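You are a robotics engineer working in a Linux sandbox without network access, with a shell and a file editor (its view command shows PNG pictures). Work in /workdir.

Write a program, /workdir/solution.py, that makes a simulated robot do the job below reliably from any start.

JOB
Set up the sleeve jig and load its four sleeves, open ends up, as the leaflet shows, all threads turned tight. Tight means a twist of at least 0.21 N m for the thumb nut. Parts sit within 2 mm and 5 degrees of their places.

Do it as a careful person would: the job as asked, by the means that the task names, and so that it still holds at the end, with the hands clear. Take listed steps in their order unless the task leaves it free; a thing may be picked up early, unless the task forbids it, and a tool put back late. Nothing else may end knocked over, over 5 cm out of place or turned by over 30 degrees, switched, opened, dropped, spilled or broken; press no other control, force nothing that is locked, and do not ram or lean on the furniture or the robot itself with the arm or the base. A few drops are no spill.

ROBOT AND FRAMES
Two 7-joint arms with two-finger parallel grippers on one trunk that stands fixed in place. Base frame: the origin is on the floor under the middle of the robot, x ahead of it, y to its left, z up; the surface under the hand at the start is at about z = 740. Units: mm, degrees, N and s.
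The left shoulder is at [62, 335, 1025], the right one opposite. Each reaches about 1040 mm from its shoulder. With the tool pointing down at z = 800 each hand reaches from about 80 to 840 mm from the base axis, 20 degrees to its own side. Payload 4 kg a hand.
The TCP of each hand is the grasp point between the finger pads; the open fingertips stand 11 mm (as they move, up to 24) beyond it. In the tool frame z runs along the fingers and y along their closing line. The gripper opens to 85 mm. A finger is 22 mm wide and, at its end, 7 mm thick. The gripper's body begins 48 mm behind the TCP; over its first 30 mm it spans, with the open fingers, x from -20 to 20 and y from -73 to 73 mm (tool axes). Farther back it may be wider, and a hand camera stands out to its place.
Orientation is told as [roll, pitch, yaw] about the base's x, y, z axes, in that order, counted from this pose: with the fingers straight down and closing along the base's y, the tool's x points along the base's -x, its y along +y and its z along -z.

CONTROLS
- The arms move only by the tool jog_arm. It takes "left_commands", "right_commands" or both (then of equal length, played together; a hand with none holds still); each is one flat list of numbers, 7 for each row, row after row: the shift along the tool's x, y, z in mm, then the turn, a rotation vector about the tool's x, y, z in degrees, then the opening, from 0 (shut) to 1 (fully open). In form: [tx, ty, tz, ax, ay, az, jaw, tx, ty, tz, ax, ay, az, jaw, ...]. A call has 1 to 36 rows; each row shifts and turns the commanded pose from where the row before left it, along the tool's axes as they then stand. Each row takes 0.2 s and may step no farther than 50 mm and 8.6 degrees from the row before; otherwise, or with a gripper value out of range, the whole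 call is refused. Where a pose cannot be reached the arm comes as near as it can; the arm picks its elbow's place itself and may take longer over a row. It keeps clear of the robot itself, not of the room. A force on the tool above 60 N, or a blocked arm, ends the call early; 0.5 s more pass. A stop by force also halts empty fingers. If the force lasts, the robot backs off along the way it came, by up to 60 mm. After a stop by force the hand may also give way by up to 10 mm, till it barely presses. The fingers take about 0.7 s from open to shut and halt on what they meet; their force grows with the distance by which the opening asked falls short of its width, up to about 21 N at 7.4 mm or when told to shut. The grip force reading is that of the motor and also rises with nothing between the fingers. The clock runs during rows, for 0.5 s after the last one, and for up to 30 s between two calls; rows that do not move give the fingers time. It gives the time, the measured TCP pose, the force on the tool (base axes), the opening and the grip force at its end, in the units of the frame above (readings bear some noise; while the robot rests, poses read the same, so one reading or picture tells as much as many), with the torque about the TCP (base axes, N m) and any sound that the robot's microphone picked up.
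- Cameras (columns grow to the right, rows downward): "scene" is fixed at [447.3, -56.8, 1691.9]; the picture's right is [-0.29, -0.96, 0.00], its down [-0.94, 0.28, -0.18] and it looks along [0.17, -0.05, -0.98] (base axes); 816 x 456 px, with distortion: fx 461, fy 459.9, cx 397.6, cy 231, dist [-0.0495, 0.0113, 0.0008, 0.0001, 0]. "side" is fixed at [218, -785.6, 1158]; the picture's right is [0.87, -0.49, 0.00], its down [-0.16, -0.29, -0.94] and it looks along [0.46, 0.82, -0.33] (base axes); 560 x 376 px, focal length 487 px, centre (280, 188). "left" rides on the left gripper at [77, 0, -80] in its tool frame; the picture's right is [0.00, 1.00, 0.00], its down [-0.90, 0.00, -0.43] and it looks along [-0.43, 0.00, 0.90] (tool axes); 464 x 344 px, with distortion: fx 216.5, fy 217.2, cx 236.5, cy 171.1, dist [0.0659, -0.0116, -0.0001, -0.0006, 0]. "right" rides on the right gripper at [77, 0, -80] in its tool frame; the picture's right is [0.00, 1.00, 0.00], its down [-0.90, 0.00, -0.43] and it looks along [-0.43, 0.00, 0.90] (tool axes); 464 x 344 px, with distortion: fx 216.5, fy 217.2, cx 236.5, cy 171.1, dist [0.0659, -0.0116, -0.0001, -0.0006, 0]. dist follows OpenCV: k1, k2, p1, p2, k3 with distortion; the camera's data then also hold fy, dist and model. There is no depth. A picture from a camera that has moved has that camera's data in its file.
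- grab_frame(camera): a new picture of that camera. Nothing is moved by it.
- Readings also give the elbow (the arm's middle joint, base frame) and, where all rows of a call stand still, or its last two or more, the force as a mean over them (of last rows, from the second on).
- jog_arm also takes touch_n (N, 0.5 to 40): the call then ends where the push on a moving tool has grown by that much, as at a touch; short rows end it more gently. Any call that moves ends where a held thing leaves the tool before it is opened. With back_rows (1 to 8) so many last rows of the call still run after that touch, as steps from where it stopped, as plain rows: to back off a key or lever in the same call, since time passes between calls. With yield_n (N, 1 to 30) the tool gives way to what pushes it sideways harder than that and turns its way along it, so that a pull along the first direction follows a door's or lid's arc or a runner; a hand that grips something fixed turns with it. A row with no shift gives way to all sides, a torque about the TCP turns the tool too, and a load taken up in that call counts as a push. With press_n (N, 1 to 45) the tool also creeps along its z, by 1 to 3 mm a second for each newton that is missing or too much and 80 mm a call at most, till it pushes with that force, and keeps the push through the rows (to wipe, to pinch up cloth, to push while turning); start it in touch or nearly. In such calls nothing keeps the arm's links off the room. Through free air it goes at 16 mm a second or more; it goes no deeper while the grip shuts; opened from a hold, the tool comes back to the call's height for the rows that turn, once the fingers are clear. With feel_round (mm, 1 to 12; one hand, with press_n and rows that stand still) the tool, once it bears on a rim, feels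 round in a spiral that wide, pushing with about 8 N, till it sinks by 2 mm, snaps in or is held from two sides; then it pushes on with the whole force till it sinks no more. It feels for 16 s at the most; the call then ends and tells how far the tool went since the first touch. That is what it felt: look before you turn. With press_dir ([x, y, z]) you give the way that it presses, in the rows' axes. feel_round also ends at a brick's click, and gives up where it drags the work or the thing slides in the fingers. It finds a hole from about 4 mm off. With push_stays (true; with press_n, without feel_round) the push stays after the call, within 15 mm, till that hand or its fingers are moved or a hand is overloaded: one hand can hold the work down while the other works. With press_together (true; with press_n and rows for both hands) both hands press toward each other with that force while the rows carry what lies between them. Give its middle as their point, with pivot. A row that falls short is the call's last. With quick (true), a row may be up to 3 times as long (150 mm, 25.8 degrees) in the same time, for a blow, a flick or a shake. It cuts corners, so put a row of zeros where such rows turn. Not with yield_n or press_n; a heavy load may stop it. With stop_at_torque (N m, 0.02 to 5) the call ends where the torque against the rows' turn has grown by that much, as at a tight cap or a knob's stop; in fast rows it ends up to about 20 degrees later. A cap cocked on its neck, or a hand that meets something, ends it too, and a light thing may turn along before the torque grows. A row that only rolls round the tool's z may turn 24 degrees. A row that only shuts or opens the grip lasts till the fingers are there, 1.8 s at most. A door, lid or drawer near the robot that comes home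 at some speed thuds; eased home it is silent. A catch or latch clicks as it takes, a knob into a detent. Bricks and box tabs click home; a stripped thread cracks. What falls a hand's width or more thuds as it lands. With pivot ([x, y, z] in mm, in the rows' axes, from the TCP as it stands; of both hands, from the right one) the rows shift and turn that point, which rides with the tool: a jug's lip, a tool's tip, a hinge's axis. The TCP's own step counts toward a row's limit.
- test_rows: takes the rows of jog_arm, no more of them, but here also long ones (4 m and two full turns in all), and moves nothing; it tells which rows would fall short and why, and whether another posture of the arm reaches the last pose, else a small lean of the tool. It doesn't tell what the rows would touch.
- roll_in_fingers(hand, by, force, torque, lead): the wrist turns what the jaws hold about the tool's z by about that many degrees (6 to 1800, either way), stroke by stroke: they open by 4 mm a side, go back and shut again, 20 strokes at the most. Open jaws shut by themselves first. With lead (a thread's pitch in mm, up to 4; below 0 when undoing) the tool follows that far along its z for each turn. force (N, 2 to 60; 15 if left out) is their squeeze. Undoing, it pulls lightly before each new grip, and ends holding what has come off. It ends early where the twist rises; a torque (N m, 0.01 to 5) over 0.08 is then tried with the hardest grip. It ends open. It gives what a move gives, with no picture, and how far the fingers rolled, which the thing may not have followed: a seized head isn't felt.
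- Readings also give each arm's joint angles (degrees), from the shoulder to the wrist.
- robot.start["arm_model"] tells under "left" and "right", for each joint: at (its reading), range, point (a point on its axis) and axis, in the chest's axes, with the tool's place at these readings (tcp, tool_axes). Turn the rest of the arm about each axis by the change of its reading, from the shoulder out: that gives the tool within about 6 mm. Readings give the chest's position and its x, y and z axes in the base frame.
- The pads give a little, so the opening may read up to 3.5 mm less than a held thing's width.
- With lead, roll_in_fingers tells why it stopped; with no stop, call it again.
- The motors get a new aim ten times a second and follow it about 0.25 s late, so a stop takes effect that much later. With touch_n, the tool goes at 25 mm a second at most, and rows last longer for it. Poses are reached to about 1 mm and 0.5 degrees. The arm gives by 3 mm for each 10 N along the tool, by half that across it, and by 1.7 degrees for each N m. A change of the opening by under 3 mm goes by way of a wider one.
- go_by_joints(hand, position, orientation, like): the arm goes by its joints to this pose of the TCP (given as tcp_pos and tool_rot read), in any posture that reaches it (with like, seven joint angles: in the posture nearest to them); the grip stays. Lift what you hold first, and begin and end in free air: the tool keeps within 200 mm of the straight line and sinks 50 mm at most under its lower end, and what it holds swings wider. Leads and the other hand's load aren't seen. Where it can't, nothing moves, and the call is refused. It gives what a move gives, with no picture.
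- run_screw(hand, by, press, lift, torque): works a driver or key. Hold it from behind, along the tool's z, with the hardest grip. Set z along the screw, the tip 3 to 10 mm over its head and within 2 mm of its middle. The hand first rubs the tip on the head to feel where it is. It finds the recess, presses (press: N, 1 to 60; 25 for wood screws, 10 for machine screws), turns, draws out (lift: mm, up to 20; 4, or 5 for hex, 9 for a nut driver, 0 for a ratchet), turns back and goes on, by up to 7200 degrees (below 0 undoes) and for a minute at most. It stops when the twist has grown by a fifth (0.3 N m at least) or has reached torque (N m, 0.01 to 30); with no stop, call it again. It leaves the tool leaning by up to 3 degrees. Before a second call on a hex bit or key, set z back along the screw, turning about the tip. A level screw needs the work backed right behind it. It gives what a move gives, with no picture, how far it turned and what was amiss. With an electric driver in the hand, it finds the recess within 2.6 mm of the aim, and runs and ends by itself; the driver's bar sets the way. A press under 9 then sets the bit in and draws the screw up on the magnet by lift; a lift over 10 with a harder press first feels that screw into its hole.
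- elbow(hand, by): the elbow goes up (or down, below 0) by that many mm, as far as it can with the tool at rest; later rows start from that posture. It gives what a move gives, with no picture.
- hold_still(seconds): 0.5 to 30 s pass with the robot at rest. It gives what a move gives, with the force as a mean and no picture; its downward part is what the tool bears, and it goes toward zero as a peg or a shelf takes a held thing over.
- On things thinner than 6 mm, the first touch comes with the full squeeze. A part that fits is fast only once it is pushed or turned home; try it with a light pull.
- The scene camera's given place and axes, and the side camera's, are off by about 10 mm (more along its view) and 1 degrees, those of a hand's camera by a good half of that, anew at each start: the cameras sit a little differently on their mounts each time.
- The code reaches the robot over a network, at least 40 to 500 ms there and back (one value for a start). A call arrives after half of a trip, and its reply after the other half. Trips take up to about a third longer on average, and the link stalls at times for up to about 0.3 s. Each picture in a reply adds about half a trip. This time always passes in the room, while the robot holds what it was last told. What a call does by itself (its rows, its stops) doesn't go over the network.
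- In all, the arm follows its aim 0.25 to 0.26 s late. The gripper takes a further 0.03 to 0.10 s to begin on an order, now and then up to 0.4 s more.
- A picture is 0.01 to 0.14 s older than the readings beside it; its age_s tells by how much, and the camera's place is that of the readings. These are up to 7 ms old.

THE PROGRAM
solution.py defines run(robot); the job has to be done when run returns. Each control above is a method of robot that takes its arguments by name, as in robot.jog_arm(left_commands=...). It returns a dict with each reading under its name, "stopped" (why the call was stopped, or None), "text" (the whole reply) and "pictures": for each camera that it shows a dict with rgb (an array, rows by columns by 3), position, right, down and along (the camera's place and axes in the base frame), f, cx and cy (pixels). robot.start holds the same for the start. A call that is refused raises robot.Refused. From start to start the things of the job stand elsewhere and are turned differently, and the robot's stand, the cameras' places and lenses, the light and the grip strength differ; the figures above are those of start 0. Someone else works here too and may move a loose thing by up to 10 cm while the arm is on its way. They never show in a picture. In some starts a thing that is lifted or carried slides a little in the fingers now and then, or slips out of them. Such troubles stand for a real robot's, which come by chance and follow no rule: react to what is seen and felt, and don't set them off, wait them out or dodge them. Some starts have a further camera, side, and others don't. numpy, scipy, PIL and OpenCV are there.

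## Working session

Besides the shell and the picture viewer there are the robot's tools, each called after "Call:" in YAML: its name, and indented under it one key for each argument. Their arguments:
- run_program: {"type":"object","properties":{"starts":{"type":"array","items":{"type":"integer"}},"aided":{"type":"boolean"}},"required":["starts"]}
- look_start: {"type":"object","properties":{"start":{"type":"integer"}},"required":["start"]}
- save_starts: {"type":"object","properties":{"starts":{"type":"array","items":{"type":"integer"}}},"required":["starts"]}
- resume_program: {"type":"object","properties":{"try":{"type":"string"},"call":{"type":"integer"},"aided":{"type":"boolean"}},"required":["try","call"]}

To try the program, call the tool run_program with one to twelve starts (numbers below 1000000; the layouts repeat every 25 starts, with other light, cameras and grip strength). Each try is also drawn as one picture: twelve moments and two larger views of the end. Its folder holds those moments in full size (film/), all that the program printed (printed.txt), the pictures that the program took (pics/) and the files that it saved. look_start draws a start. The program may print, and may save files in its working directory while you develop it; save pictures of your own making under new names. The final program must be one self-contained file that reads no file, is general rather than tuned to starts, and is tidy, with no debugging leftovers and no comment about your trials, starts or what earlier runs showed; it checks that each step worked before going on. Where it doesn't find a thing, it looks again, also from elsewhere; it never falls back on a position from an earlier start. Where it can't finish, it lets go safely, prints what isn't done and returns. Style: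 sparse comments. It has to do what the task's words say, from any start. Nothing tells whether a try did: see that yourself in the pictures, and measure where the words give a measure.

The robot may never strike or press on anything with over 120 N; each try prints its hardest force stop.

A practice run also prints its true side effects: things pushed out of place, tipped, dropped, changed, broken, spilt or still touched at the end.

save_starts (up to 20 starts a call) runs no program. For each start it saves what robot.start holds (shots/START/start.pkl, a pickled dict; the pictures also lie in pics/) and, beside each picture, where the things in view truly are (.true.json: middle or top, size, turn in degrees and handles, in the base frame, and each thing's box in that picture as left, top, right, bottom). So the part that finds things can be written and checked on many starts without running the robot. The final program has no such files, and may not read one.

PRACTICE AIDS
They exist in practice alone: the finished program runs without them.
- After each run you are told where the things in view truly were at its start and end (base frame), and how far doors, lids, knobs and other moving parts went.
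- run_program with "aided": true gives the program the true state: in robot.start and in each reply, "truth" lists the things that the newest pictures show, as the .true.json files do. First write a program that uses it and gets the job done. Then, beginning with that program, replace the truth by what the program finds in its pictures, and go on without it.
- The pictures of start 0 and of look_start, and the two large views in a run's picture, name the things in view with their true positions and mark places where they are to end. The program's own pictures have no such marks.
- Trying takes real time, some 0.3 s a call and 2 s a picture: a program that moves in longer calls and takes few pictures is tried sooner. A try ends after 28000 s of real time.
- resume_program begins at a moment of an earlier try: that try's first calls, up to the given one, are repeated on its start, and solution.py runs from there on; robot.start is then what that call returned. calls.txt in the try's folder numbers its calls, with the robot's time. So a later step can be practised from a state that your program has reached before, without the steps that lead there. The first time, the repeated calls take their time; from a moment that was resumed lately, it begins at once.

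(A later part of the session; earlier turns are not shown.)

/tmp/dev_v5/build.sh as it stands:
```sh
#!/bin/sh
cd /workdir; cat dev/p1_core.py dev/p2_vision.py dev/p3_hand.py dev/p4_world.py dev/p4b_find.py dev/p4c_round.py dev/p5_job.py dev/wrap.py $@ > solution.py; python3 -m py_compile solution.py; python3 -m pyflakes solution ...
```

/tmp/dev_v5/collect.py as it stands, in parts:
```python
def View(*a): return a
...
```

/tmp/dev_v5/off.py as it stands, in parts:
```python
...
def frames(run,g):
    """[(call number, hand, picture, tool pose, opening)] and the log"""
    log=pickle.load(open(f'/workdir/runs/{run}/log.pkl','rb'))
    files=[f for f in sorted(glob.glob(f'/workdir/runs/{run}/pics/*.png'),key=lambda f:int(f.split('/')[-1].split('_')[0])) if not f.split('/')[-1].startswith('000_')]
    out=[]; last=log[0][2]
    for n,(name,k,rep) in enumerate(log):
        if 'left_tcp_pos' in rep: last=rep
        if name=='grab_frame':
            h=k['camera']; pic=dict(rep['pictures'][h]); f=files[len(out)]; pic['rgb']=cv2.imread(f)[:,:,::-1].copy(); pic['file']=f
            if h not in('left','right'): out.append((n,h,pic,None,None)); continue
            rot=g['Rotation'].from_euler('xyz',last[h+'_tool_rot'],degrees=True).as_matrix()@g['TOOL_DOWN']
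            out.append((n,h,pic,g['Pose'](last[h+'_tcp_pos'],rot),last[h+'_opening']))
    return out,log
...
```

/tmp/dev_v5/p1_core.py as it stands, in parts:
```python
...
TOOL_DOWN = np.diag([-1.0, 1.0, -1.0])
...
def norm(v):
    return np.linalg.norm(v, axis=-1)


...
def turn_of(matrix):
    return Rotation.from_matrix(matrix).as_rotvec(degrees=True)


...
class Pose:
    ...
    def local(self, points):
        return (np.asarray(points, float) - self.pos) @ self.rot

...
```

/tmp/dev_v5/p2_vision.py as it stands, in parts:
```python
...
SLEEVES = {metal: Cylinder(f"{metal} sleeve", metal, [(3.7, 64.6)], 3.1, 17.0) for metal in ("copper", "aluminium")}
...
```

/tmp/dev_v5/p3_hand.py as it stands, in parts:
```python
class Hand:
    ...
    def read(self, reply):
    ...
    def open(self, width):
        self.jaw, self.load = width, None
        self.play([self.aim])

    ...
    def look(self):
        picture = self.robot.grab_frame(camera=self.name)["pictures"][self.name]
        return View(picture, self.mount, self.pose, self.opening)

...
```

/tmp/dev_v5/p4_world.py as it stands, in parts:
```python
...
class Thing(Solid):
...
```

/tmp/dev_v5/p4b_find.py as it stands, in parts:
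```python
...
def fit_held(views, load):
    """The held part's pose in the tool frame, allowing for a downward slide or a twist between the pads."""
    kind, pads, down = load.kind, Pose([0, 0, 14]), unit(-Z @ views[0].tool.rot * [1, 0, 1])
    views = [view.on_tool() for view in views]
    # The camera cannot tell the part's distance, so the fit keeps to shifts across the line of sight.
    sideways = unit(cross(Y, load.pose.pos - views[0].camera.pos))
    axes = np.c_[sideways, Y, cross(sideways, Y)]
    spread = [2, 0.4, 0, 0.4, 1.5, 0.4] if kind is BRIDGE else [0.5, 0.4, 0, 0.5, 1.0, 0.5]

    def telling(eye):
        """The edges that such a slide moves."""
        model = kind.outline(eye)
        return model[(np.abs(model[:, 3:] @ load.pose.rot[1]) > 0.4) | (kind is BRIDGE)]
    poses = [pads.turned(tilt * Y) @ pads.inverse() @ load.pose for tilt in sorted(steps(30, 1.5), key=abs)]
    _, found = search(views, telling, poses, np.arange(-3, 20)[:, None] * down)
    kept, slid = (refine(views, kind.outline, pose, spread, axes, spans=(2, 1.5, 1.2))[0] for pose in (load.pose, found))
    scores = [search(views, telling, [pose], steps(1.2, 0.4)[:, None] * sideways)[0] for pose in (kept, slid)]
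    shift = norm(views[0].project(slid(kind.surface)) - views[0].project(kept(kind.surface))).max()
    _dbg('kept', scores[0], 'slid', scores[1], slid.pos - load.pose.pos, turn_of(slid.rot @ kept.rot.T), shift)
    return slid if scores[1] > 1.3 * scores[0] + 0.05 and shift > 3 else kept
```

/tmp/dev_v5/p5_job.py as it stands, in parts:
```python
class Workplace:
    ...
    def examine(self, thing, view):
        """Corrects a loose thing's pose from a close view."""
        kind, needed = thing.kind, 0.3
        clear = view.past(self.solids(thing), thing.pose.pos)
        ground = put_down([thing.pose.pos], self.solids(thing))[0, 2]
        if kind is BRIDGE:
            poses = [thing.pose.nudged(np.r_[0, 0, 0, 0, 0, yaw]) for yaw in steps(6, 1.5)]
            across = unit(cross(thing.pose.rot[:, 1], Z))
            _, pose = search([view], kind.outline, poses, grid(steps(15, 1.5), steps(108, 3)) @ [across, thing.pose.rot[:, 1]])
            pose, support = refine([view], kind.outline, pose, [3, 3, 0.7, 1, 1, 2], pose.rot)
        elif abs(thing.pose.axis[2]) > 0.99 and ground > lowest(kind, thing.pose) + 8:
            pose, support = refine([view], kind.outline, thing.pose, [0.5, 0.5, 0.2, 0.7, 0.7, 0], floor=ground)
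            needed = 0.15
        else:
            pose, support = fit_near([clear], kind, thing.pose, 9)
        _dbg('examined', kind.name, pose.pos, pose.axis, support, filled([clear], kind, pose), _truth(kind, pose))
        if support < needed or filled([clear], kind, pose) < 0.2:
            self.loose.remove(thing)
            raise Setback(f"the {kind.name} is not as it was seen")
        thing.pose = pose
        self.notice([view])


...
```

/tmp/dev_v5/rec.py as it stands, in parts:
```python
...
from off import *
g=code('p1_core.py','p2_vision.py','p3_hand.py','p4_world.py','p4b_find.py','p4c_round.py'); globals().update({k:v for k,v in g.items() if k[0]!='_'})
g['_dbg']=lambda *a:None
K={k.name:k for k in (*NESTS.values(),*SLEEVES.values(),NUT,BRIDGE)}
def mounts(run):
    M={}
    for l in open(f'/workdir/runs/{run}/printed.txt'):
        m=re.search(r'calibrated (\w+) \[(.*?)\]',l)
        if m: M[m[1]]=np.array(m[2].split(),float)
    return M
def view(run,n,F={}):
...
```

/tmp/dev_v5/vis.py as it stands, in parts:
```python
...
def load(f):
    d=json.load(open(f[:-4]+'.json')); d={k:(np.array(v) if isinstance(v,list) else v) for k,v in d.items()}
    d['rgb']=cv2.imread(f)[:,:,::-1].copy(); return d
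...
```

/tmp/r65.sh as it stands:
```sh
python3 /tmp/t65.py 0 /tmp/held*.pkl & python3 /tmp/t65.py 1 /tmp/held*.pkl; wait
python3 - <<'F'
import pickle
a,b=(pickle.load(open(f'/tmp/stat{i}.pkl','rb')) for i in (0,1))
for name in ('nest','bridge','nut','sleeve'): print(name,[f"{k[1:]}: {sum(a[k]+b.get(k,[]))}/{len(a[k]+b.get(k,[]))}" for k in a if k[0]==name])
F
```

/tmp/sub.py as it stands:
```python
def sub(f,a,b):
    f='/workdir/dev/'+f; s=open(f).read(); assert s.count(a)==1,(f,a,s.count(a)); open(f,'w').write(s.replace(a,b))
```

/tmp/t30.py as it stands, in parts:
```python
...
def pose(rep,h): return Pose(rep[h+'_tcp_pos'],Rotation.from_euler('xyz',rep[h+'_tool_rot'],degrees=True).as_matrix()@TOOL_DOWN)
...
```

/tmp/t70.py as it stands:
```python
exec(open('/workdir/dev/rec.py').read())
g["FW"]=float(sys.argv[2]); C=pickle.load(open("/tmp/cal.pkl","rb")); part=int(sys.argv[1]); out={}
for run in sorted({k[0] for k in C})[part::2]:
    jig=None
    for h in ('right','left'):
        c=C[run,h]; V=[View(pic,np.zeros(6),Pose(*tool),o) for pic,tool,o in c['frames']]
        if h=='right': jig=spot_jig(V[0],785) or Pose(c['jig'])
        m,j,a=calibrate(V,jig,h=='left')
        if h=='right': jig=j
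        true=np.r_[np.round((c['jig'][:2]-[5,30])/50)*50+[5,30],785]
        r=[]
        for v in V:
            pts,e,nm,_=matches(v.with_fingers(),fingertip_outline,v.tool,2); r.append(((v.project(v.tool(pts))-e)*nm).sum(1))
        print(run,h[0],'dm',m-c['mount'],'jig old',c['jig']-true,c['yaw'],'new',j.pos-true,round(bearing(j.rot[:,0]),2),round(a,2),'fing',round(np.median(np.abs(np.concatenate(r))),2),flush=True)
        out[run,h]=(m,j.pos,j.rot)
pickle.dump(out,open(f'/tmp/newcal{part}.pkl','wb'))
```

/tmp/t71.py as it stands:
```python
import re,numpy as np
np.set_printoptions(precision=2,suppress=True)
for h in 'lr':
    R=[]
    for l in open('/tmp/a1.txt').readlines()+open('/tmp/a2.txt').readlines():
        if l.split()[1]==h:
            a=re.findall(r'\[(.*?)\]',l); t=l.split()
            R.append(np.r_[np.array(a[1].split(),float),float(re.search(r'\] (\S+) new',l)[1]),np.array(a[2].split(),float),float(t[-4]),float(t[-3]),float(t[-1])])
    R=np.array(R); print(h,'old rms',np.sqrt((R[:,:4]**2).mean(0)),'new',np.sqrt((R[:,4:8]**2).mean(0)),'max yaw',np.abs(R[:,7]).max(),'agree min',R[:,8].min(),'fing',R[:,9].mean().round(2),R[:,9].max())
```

```bash
cd /workdir && python3 - <<'E'
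exec(open('/tmp/sub.py').read())
sub('p3_hand.py','''        return View(picture, self.mount, self.pose, self.opening)''','''        return View({**picture, "position": self.pose(self.eye)}, self.mount, self.pose, self.opening)''')
sub('off.py','''            out.append((n,h,pic,g['Pose'](last[h+'_tcp_pos'],rot),last[h+'_opening']))''','''            s=log[0][2]; t0=g['Pose'](s[h+'_tcp_pos'],g['Rotation'].from_euler('xyz',s[h+'_tool_rot'],degrees=True).as_matrix()@g['TOOL_DOWN'])
            pic['position']=g['Pose'](last[h+'_tcp_pos'],rot)(t0.local(s['pictures'][h]['position']))
            out.append((n,h,pic,g['Pose'](last[h+'_tcp_pos'],rot),last[h+'_opening']))''')
sub('rec.py','''def mounts(run):
    M={}
''','''def mounts(run):
    M={}
    if int(run[:3])<=14:
        N={**pickle.load(open('/tmp/newcal0.pkl','rb')),**pickle.load(open('/tmp/newcal1.pkl','rb'))}
        if (run,'left') in N: return {h:N[run,h][0] for h in ('left','right')}
''')
E
python3 - <<'E'
exec(open('/workdir/dev/rec.py').read())
C=pickle.load(open('/tmp/cal.pkl','rb'))
for (run,h),c in C.items():
    log=pickle.load(open(f'/workdir/runs/{run}/log.pkl','rb')); s=log[0][2]
    t0=Pose(s[h+'_tcp_pos'],Rotation.from_euler('xyz',s[h+'_tool_rot'],degrees=True).as_matrix()@TOOL_DOWN); eye=t0.local(s['pictures'][h]['position'])
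    for pic,tool,o in c['frames']: pic['position']=Pose(*tool)(eye)
print(pic['right'],pic['down'],len(C))
pickle.dump(C,open('/tmp/cal.pkl','wb'))
E
python3 /tmp/t70.py 0 1 > /tmp/a1.txt & python3 /tmp/t70.py 1 1 > /tmp/a2.txt; wait; python3 /tmp/t71.py
```

```text
[ 0.26  0.95 -0.14] [ 0.72 -0.1   0.68] 44
l old rms [1.02 0.96 0.7  0.08] new [0.23 0.31 0.29 0.07] max yaw 0.18 agree min 0.68 fing 0.19 0.29
r old rms [0.48 0.47 0.37 0.09] new [0.31 0.25 0.23 0.09] max yaw 0.25 agree min 0.6 fing 0.2 0.34
```

```bash
cd /workdir && ls runs | tr '\n' ' '; ls -la /tmp/held*.pkl; R=$(cd runs; ls -d 013_* 014_*); R1=$(echo $R | tr ' ' '\n' | awk 'NR%2==1'); R2=$(echo $R | tr ' ' '\n' | awk 'NR%2==0'); rm -f /tmp/held*.pkl; python3 /tmp/t72.py /tmp/held1.pkl $R1 & python3 /tmp/t72.py /tmp/held2.pkl $R2; wait; sh /tmp/r65.sh
```

```text
003_start8 004_start0 005_start0 006_start0 007_start1 007_start10 007_start14 007_start8 008_start0 008_start1 009_start22 009_start4 010_start5 010_start8 011_start16 011_start33 012_start41 012_start58 013_start31 013_start43 013_start44 013_start49 014_start27 014_start28 014_start32 014_start34 014_start36 014_start37 014_start38 014_start40 014_start42 014_start45 014_start46 014_start48 -rw-r--r-- 1 agent agent 992485162 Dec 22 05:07 /tmp/held1.pkl
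left 22 mean [-0.34  0.02 -0.34  0.02] sd [0.68 0.1  0.65 0.1 ] max [1.5 0.5 1.5 0.5]
right 20 mean [-0.08  0.   -0.08  0.  ] sd [0.53 0.22 0.48 0.16] max [1.  0.5 1.  0.5]
left 24 mean [-0.35  0.   -0.42  0.  ] sd [0.93 0.2  0.86 0.2 ] max [1.5 0.5 1.5 0.5]
right 22 mean [-0.05  0.02 -0.07  0.02] sd [0.47 0.1  0.46 0.1 ] max [1.  0.5 1.  0.5]
REAL 014_start36 240 thumb nut true off [-0.06 -0.41 -9.09] 0 got [-0.01 -0.15 -9.  ] 3.3 [0.37 0.72]
REAL 014_start36 169 thumb nut true off [-0.93 -0.75 -9.8 ] 6 got [ 0.29  0.38 -8.09] 5.3 [0.15 0.52]
FALSE 013_start49 124 guide bridge true off [-0.44 -1.01 -0.78] 1 got [-0.16  0.4  -0.94] 5.0 [0.34 0.62]
nest ['(0, 0): 0/64', '(5, 0): 15/64', '(8, 4): 15/64', '(4, -6): 18/64', '(0, 8): 59/64']
bridge ['(0, 0): 1/13', '(5, 0): 4/13', '(8, 4): 3/13', '(4, -6): 3/13', '(0, 8): 3/13']
nut ['(0, 0): 0/24', '(5, 0): 12/24', '(8, 4): 11/24', '(4, -6): 11/24', '(0, 8): 22/24']
sleeve ['(0, 0): 0/45', '(5, 0): 16/45', '(8, 4): 18/45', '(4, -6): 13/45', '(0, 8): 19/45']
```

```bash
cd /workdir && grep -n -B6 -A6 "held aluminium" runs/014_start27/printed.txt | cut -c1-250 | head -70
```

```text
74-[177 650] rolled 222.0 [ 555.4 -347.3  843.2] True [  8. -12. -17.]
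75-[180 653] seated? thumb nut 128 mm right of the middle [0.  0.1 0.8] 0.48 1.0 open 1.0 truth-est [ 0.1 -0.7 -1.1] tilt 0 yaw 31.0
76-[180 653] ----- aluminium sleeve 74 mm left of the middle
77-[180 653] grip plan right [ 587.  -424.1  818. ] 75.0 [-0.  0.  0.] (7.4, 25) 62.82 slant 0.0
78-[182 656] examined aluminium sleeve [ 586.9 -423.7  778.9] [-0.  0.  1.] 0.58 1.0 truth-est [ 0.1 -1.3 -0.9] tilt 0 yaw 90.0
79-[192 672] kept 0.59 slid 0.65 [-0.5  0.3  1.1] [ 0.4 -0.5  0. ] 1.45
80:[192 672] held aluminium sleeve [0.  0.1 0. ] [-0.3 -0.7 -0. ] truth-est [-0.  -0.4 -0.5] tilt 0 yaw 120.0 jig [-0.1  0.5  0. ] -0.01 0.88
81-[195 679] gap 0.86 [-0.4  0.   0. ]
82-[198 683] seated? aluminium sleeve 74 mm left of the middle [ 0.4 -0.  -0.9] 0.58 0.98 open 1.35 truth-est [ 0.8 -0.6  0.7] tilt 0 yaw 120.0
83-[198 683] ----- copper sleeve 30 mm left of the middle
84-[198 683] grip plan right [ 543.  -424.2  818. ] 75.0 [-0.  0.  0.] (7.4, 25) 64.46 slant 0.0
85-[200 687] examined copper sleeve [ 543.1 -424.1  778.9] [0. 0. 1.] 0.47 0.65 truth-est [-0.1 -0.9 -0.9] tilt 0 yaw 90.0
86-[208 701] kept 0.57 slid 0.65 [2.4 0.4 1.7] [-0.  7.  0.] 8.89
--
89-[213 709] seated? copper sleeve 30 mm left of the middle [0.2 0.6 3.4] 0.27 0.78 open 0.53 truth-est [ 0.9 -0.2 -3.6] tilt 0 yaw 120.0
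90-[219 724] seated? copper sleeve 30 mm left of the middle [1.2 0.5 0.6] 0.38 1.0 open 1.63 truth-est [-0.1 -0.1 -0.8] tilt 0 yaw 120.0
91-[219 724] ----- aluminium sleeve 30 mm right of the middle
92-[219 724] grip plan right [ 543.1 -464.2  818. ] -30.0 [-0.  0.  0.] (7.4, 25) 76.51 slant 0.0
93-[221 728] examined aluminium sleeve [ 543.  -464.   778.9] [-0.  0.  1.] 0.59 1.0 truth-est [-0.  -1.  -0.9] tilt 0 yaw 90.0
94-[229 741] kept 0.2 slid 0.31 [11.2 -0.  -1.9] [-0.  27.1  0. ] 31.56
95:[229 741] held aluminium sleeve [11.2 -0.  -1.9] [-0.1 27.1  0. ] truth-est [11.7  0.4 -2.8] tilt 0 yaw 120.0 jig [0.1 0.3 0. ] 0.02 0.8
96-[234 750] gap 10.15 [-0.7  0.  -0.1]
97-[235 753] gap -0.55 [ 5.8 -0.1  4.3]
98-[238 756] seated? aluminium sleeve 30 mm right of the middle [-0.   0.2 14.7] 0.13 0.35 open 0.64 truth-est [  1.2 103.2 -14.9] tilt 0 yaw 120.0
99-[244 768] seated? aluminium sleeve 30 mm right of the middle [0.  0.4 9.1] 0.09 0.94 open 1.07 truth-est [  1.1 103.   -9.2] tilt 0 yaw 120.0
100-aluminium sleeve 30 mm right of the middle: the aluminium sleeve is not seated
101-[244 768] ----- aluminium sleeve 30 mm right of the middle
--
170-[375 1141] ends [np.float64(1.2686297025645608), 0.0]
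171-[377 1149] ends [np.float64(1.2686297025645608), np.float64(-1.0054291732604672)]
172-[377 1149] rests [502.7  33.2 744.1] [-0.8  0.6 -0. ] truth-est [ 0.3 -1.2 -0.1] tilt 90 yaw -130.0
173-[377 1149] grip plan right [478.1  54.3 766.1] -40.5 [-27.3 -32.    0. ] (7.4, 25) 35.78 slant 48.0
174-[379 1158] examined aluminium sleeve [501.9  33.5 744.1] [-0.8  0.6 -0. ] 0.46 0.99 truth-est [ 1.1 -1.5 -0.1] tilt 90 yaw -130.0
175-[387 1174] kept 0.61 slid 0.75 [ 8.2 -0.  -0.6] [-0.  13.9 -0. ] 19.04
176:[387 1174] held aluminium sleeve [-0.   0.6 -0. ] [ 0.  -0.6  0. ] truth-est [ 0.7  0.1 -1.7] tilt 0 yaw 59.0 jig [-0.3 -0.   0. ] 0.01 0.95
177-[389 1180] gap 1.61 [-0.9 -0.4  0.6]
178-[392 1183] seated? aluminium sleeve 30 mm right of the middle [-0.1  0.6 -3.2] 0.41 0.98 open 1.23 truth-est [ 0.2 -0.2  3.1] tilt 0 yaw 59.0
179-The jig is set up and loaded.
180-real time 1505 cpu 164
```

```bash
cd /workdir && cat > /tmp/t75.py <<'E'
exec(open('/workdir/dev/rec.py').read())
out=[]
g['_dbg']=lambda *a:out.append(a)
C=sum((pickle.load(open(f,'rb')) for f in sys.argv[1:]),[])
def mk(d):
    v=View.__new__(View); v.__dict__.update(d)
    for a in ('stated','camera','tool'): setattr(v,a,Pose(*d[a]))
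    return v
R=[]
for run,n,name,V,lp,q in C:
    k=K[name]; V=[mk(d) for d in V]; prior=Pose(*lp)
    p=fit_held(V,Thing(k,prior)); o=out[-1]
    if o[6]>3: R.append((o[3]-1.3*o[1]-0.05,run,n,name,round(o[1],2),round(o[3],2),o[4],o[5],round(o[6],1)))
for r in sorted(R,key=lambda r:-r[0])[:14]: print(round(r[0],2),*r[1:])
E
python3 /tmp/t75.py /tmp/held1.pkl /tmp/held2.pkl; cat /tmp/t66.py
```

```text
0.28 014_start36 169 thumb nut 0.15 0.52 [0.38 0.28 8.09] [ 0.    5.13 -0.  ] 12.0
0.2 014_start36 240 thumb nut 0.37 0.72 [0.1  0.04 9.  ] [0.01 3.22 0.  ] 11.9
0.13 013_start49 124 guide bridge 0.34 0.62 [-0.41  0.16  0.94] [-0.05  4.14  0.51] 92.3
-0.07 013_start44 234 copper sleeve 0.35 0.44 [ 6.85 -0.31  0.05] [-0.06 16.58  0.01] 18.5
-0.07 014_start27 208 copper sleeve 0.52 0.66 [2.38 0.34 2.67] [ 0.02  6.03 -0.  ] 9.1
-0.07 014_start36 116 guide bridge 0.43 0.54 [-0.51  0.32  1.84] [-0.02 -3.61  0.19] 57.6
-0.08 014_start27 229 aluminium sleeve 0.29 0.35 [10.77 -0.13 -0.48] [ 0.03 26.37 -0.01] 31.7
-0.08 013_start44 270 copper sleeve 0.39 0.48 [-11.78  -0.02  -6.13] [ -0.03 -26.99  -0.01] 34.1
-0.09 013_start31 208 copper sleeve 0.46 0.56 [-0.33  0.04  1.78] [-0.06 -0.42 -0.  ] 3.1
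-0.1 014_start27 132 thumb nut 0.48 0.56 [ 0.15 -0.11 -0.14] [ 0.02  5.68 -0.  ] 3.8
-0.11 013_start44 255 aluminium sleeve 0.37 0.42 [ 7.62 -0.02 -1.3 ] [ 0.22 17.83 -0.03] 19.9
-0.13 014_start27 192 aluminium sleeve 0.58 0.67 [-0.58  0.1   2.04] [ 0.   -1.03 -0.  ] 3.2
-0.14 014_start27 387 aluminium sleeve 0.63 0.73 [ 8.39  0.08 -0.46] [ 0.01 13.72  0.01] 18.9
-0.16 013_start31 166 thumb nut 0.47 0.51 [ 0.48  0.05 -0.96] [-0.03  5.51  0.  ] 3.1
exec(open('/workdir/dev/rec.py').read())
C=pickle.load(open('/tmp/held1.pkl','rb'))
def mk(d):
    v=View.__new__(View); v.__dict__.update(d)
    for a in ('stated','camera','tool'): setattr(v,a,Pose(*d[a]))
    return v
ims=[]
for run,n,name,V,lp,q in C:
    if f'{run}:{n}' in sys.argv[1:]:
        for v in map(mk,V):
            print(run,n,Pose(*lp).pos,Pose(*lp).axis,q)
            im=show(v,[(K[name].outline,v.tool@Pose(*lp))],sc=4,mask=True); u=v.project(v.tool([0,0,35])).astype(int)
            ims.append(im[max(u[1]-70,0)*4:(u[1]+60)*4,(u[0]-40)*4:(u[0]+40)*4])
tile(ims,4)
```

```bash
cd /workdir && grep -n -A12 "\-\-\-\-\- guide bridge" runs/013_start49/printed.txt | cut -c1-250 | head -40; grep -h -B1 "held guide" runs/01[34]*/printed.txt | grep kept | cut -c1-150
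```

```text
43:[93 187] ----- guide bridge
44-[97 195] bridge [ 669.2 -131.9  763.7] [ 4.6 13.8  1.7] 0.32 truth-est [  1.8 -68.1  -5.7] tilt 5 yaw -88.0
45-[100 209] bridge [ 667.4 -220.5  748.9] [ 0.6 70.9  7.8] 0.5 truth-est [ 3.6 20.5  9.1] tilt 5 yaw -88.0
46-[100 209] dislodge right [ 664.4 -220.5  800.5] -0.0 [ 0. -0.  0.] [1. 0. 0.] 186.43
47-guide bridge: the guide bridge could not be gripped where it was
48:[108 254] ----- guide bridge
49-[112 262] bridge [ 671.8 -210.7  759. ] [-5.2 -3.4  2.3] 0.61 truth-est [-0.8 10.7 -1. ] tilt 5 yaw -88.0
50-[112 262] grip plan right [ 670.  -184.7  769.2] 92.34 [-5.1 -3.5  0. ] (np.float64(30.000000000000227), 48) 61.28 slant 0.0
51-[114 276] examined guide bridge [ 671.8 -199.4  758.6] [-0.1  0.1  1. ] 0.89 1.0 truth-est [-0.8 -0.6 -0.6] tilt 5 yaw -88.0
52-[114 276] grip plan right [ 670.1 -173.4  768.8] 92.34 [-5.3 -3.3  0. ] (np.float64(30.00000000000034), 48) 55.33 slant 0.0
53-[116 278] examined guide bridge [ 671.5 -199.5  758.8] [-0.1  0.1  1. ] 0.89 1.0 truth-est [-0.5 -0.5 -0.8] tilt 5 yaw -88.0
54-[124 291] kept 0.62 slid 0.62 [-0.  -0.4 -0. ] [0. 0. 0.] 0.0
55-[124 291] held guide bridge [-0.  -0.4 -0. ] [-0.  -0.3  0.3] truth-est [-0.9 -1.  -0.8] tilt 1 yaw -90.0 jig [0.4 0.1 0. ] -0.04 0.95
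56-[126 295] gap 0.67 [0.  0.6 0.2]
57-[129 298] seated? guide bridge [ 0.1 -0.1  0.1] 0.83 1.0 open 1.0 truth-est [ 0.2 -1.  -0. ] tilt 0 yaw -90.0
58-[129 298] ----- thumb nut 128 mm left of the middle
59-[129 298] grip plan right [515.4 135.2 765.3] 105.0 [ 0.  0. -0.] (28.0, 46) -55.43 slant 0.0
60-[131 304] examined thumb nut [515.6 135.4 747.9] [0. 0. 1.] 0.82 0.6 truth-est [ 0.4 -0.4  0.1] tilt 0 yaw -39.0
[118 264] kept 0.61 slid 0.61 [ 0.2 -0.4  0.2] [0. 0. 0.] 0.0
[150 325] kept 0.44 slid 0.44 [-0.1  0.5 -0.1] [0. 0. 0.] 0.0
[114 234] kept 0.59 slid 0.58 [0.  0.3 1. ] [-0.  -0.1  0. ] 6.72
[124 291] kept 0.62 slid 0.62 [-0.  -0.4 -0. ] [0. 0. 0.] 0.0
[106 237] kept 0.56 slid 0.51 [-0.3  0.4  1.8] [ 0.  -1.  -0.1] 34.02
[108 256] kept 0.59 slid 0.58 [-0.5  0.6  0.8] [-0.  -0.1 -0. ] 3.54
[110 273] kept 0.54 slid 0.5 [-0.1  0.3  0.9] [ 0.  -0.6 -0.1] 13.99
[116 228] kept 0.5 slid 0.5 [-0.1  0.1 -0.1] [0. 0. 0.] 0.0
[116 224] kept 0.56 slid 0.56 [ 0. -0.  0.] [0. 0. 0.] 0.0
[111 221] kept 0.41 slid 0.43 [-0.4 -0.1  0.7] [-0.   0.2  0. ] 3.76
[129 237] kept 0.6 slid 0.58 [-0.2 -0.1  1. ] [-0.  -0.4  0. ] 8.04
[104 246] kept 0.57 slid 0.5 [-0.   0.4  2.2] [-0.   0.2  0. ] 6.54
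[130 288] kept 0.55 slid 0.43 [-0.2  0.5  4. ] [-0.  -1.1 -0.1] 52.01grep: warning: stray \ before -
grep: warning: stray \ before -
grep: warning: stray \ before -
grep: warning: stray \ before -
```

```bash
cd /workdir && python3 - <<'E'
exec(open('/tmp/sub.py').read())
sub('p4b_find.py','''    return slid if scores[1] > 1.3 * scores[0] + 0.05 and shift > 3 else kept''','''    twist = norm(turn_of(slid.rot @ kept.rot.T))
    return slid if scores[1] > 1.3 * scores[0] + 0.05 + 0.007 * twist and shift > 3 else kept''')
sub('p5_job.py','''        kind, needed = thing.kind, 0.3
''','''        kind = thing.kind
        needed = 0.15 if kind in SLEEVES.values() else 0.3
''')
sub('p5_job.py','''floor=ground)
            needed = 0.15
''','''floor=ground)
            needed = 0.15
''')
E
sh dev/build.sh
```

```text
(no output)
```

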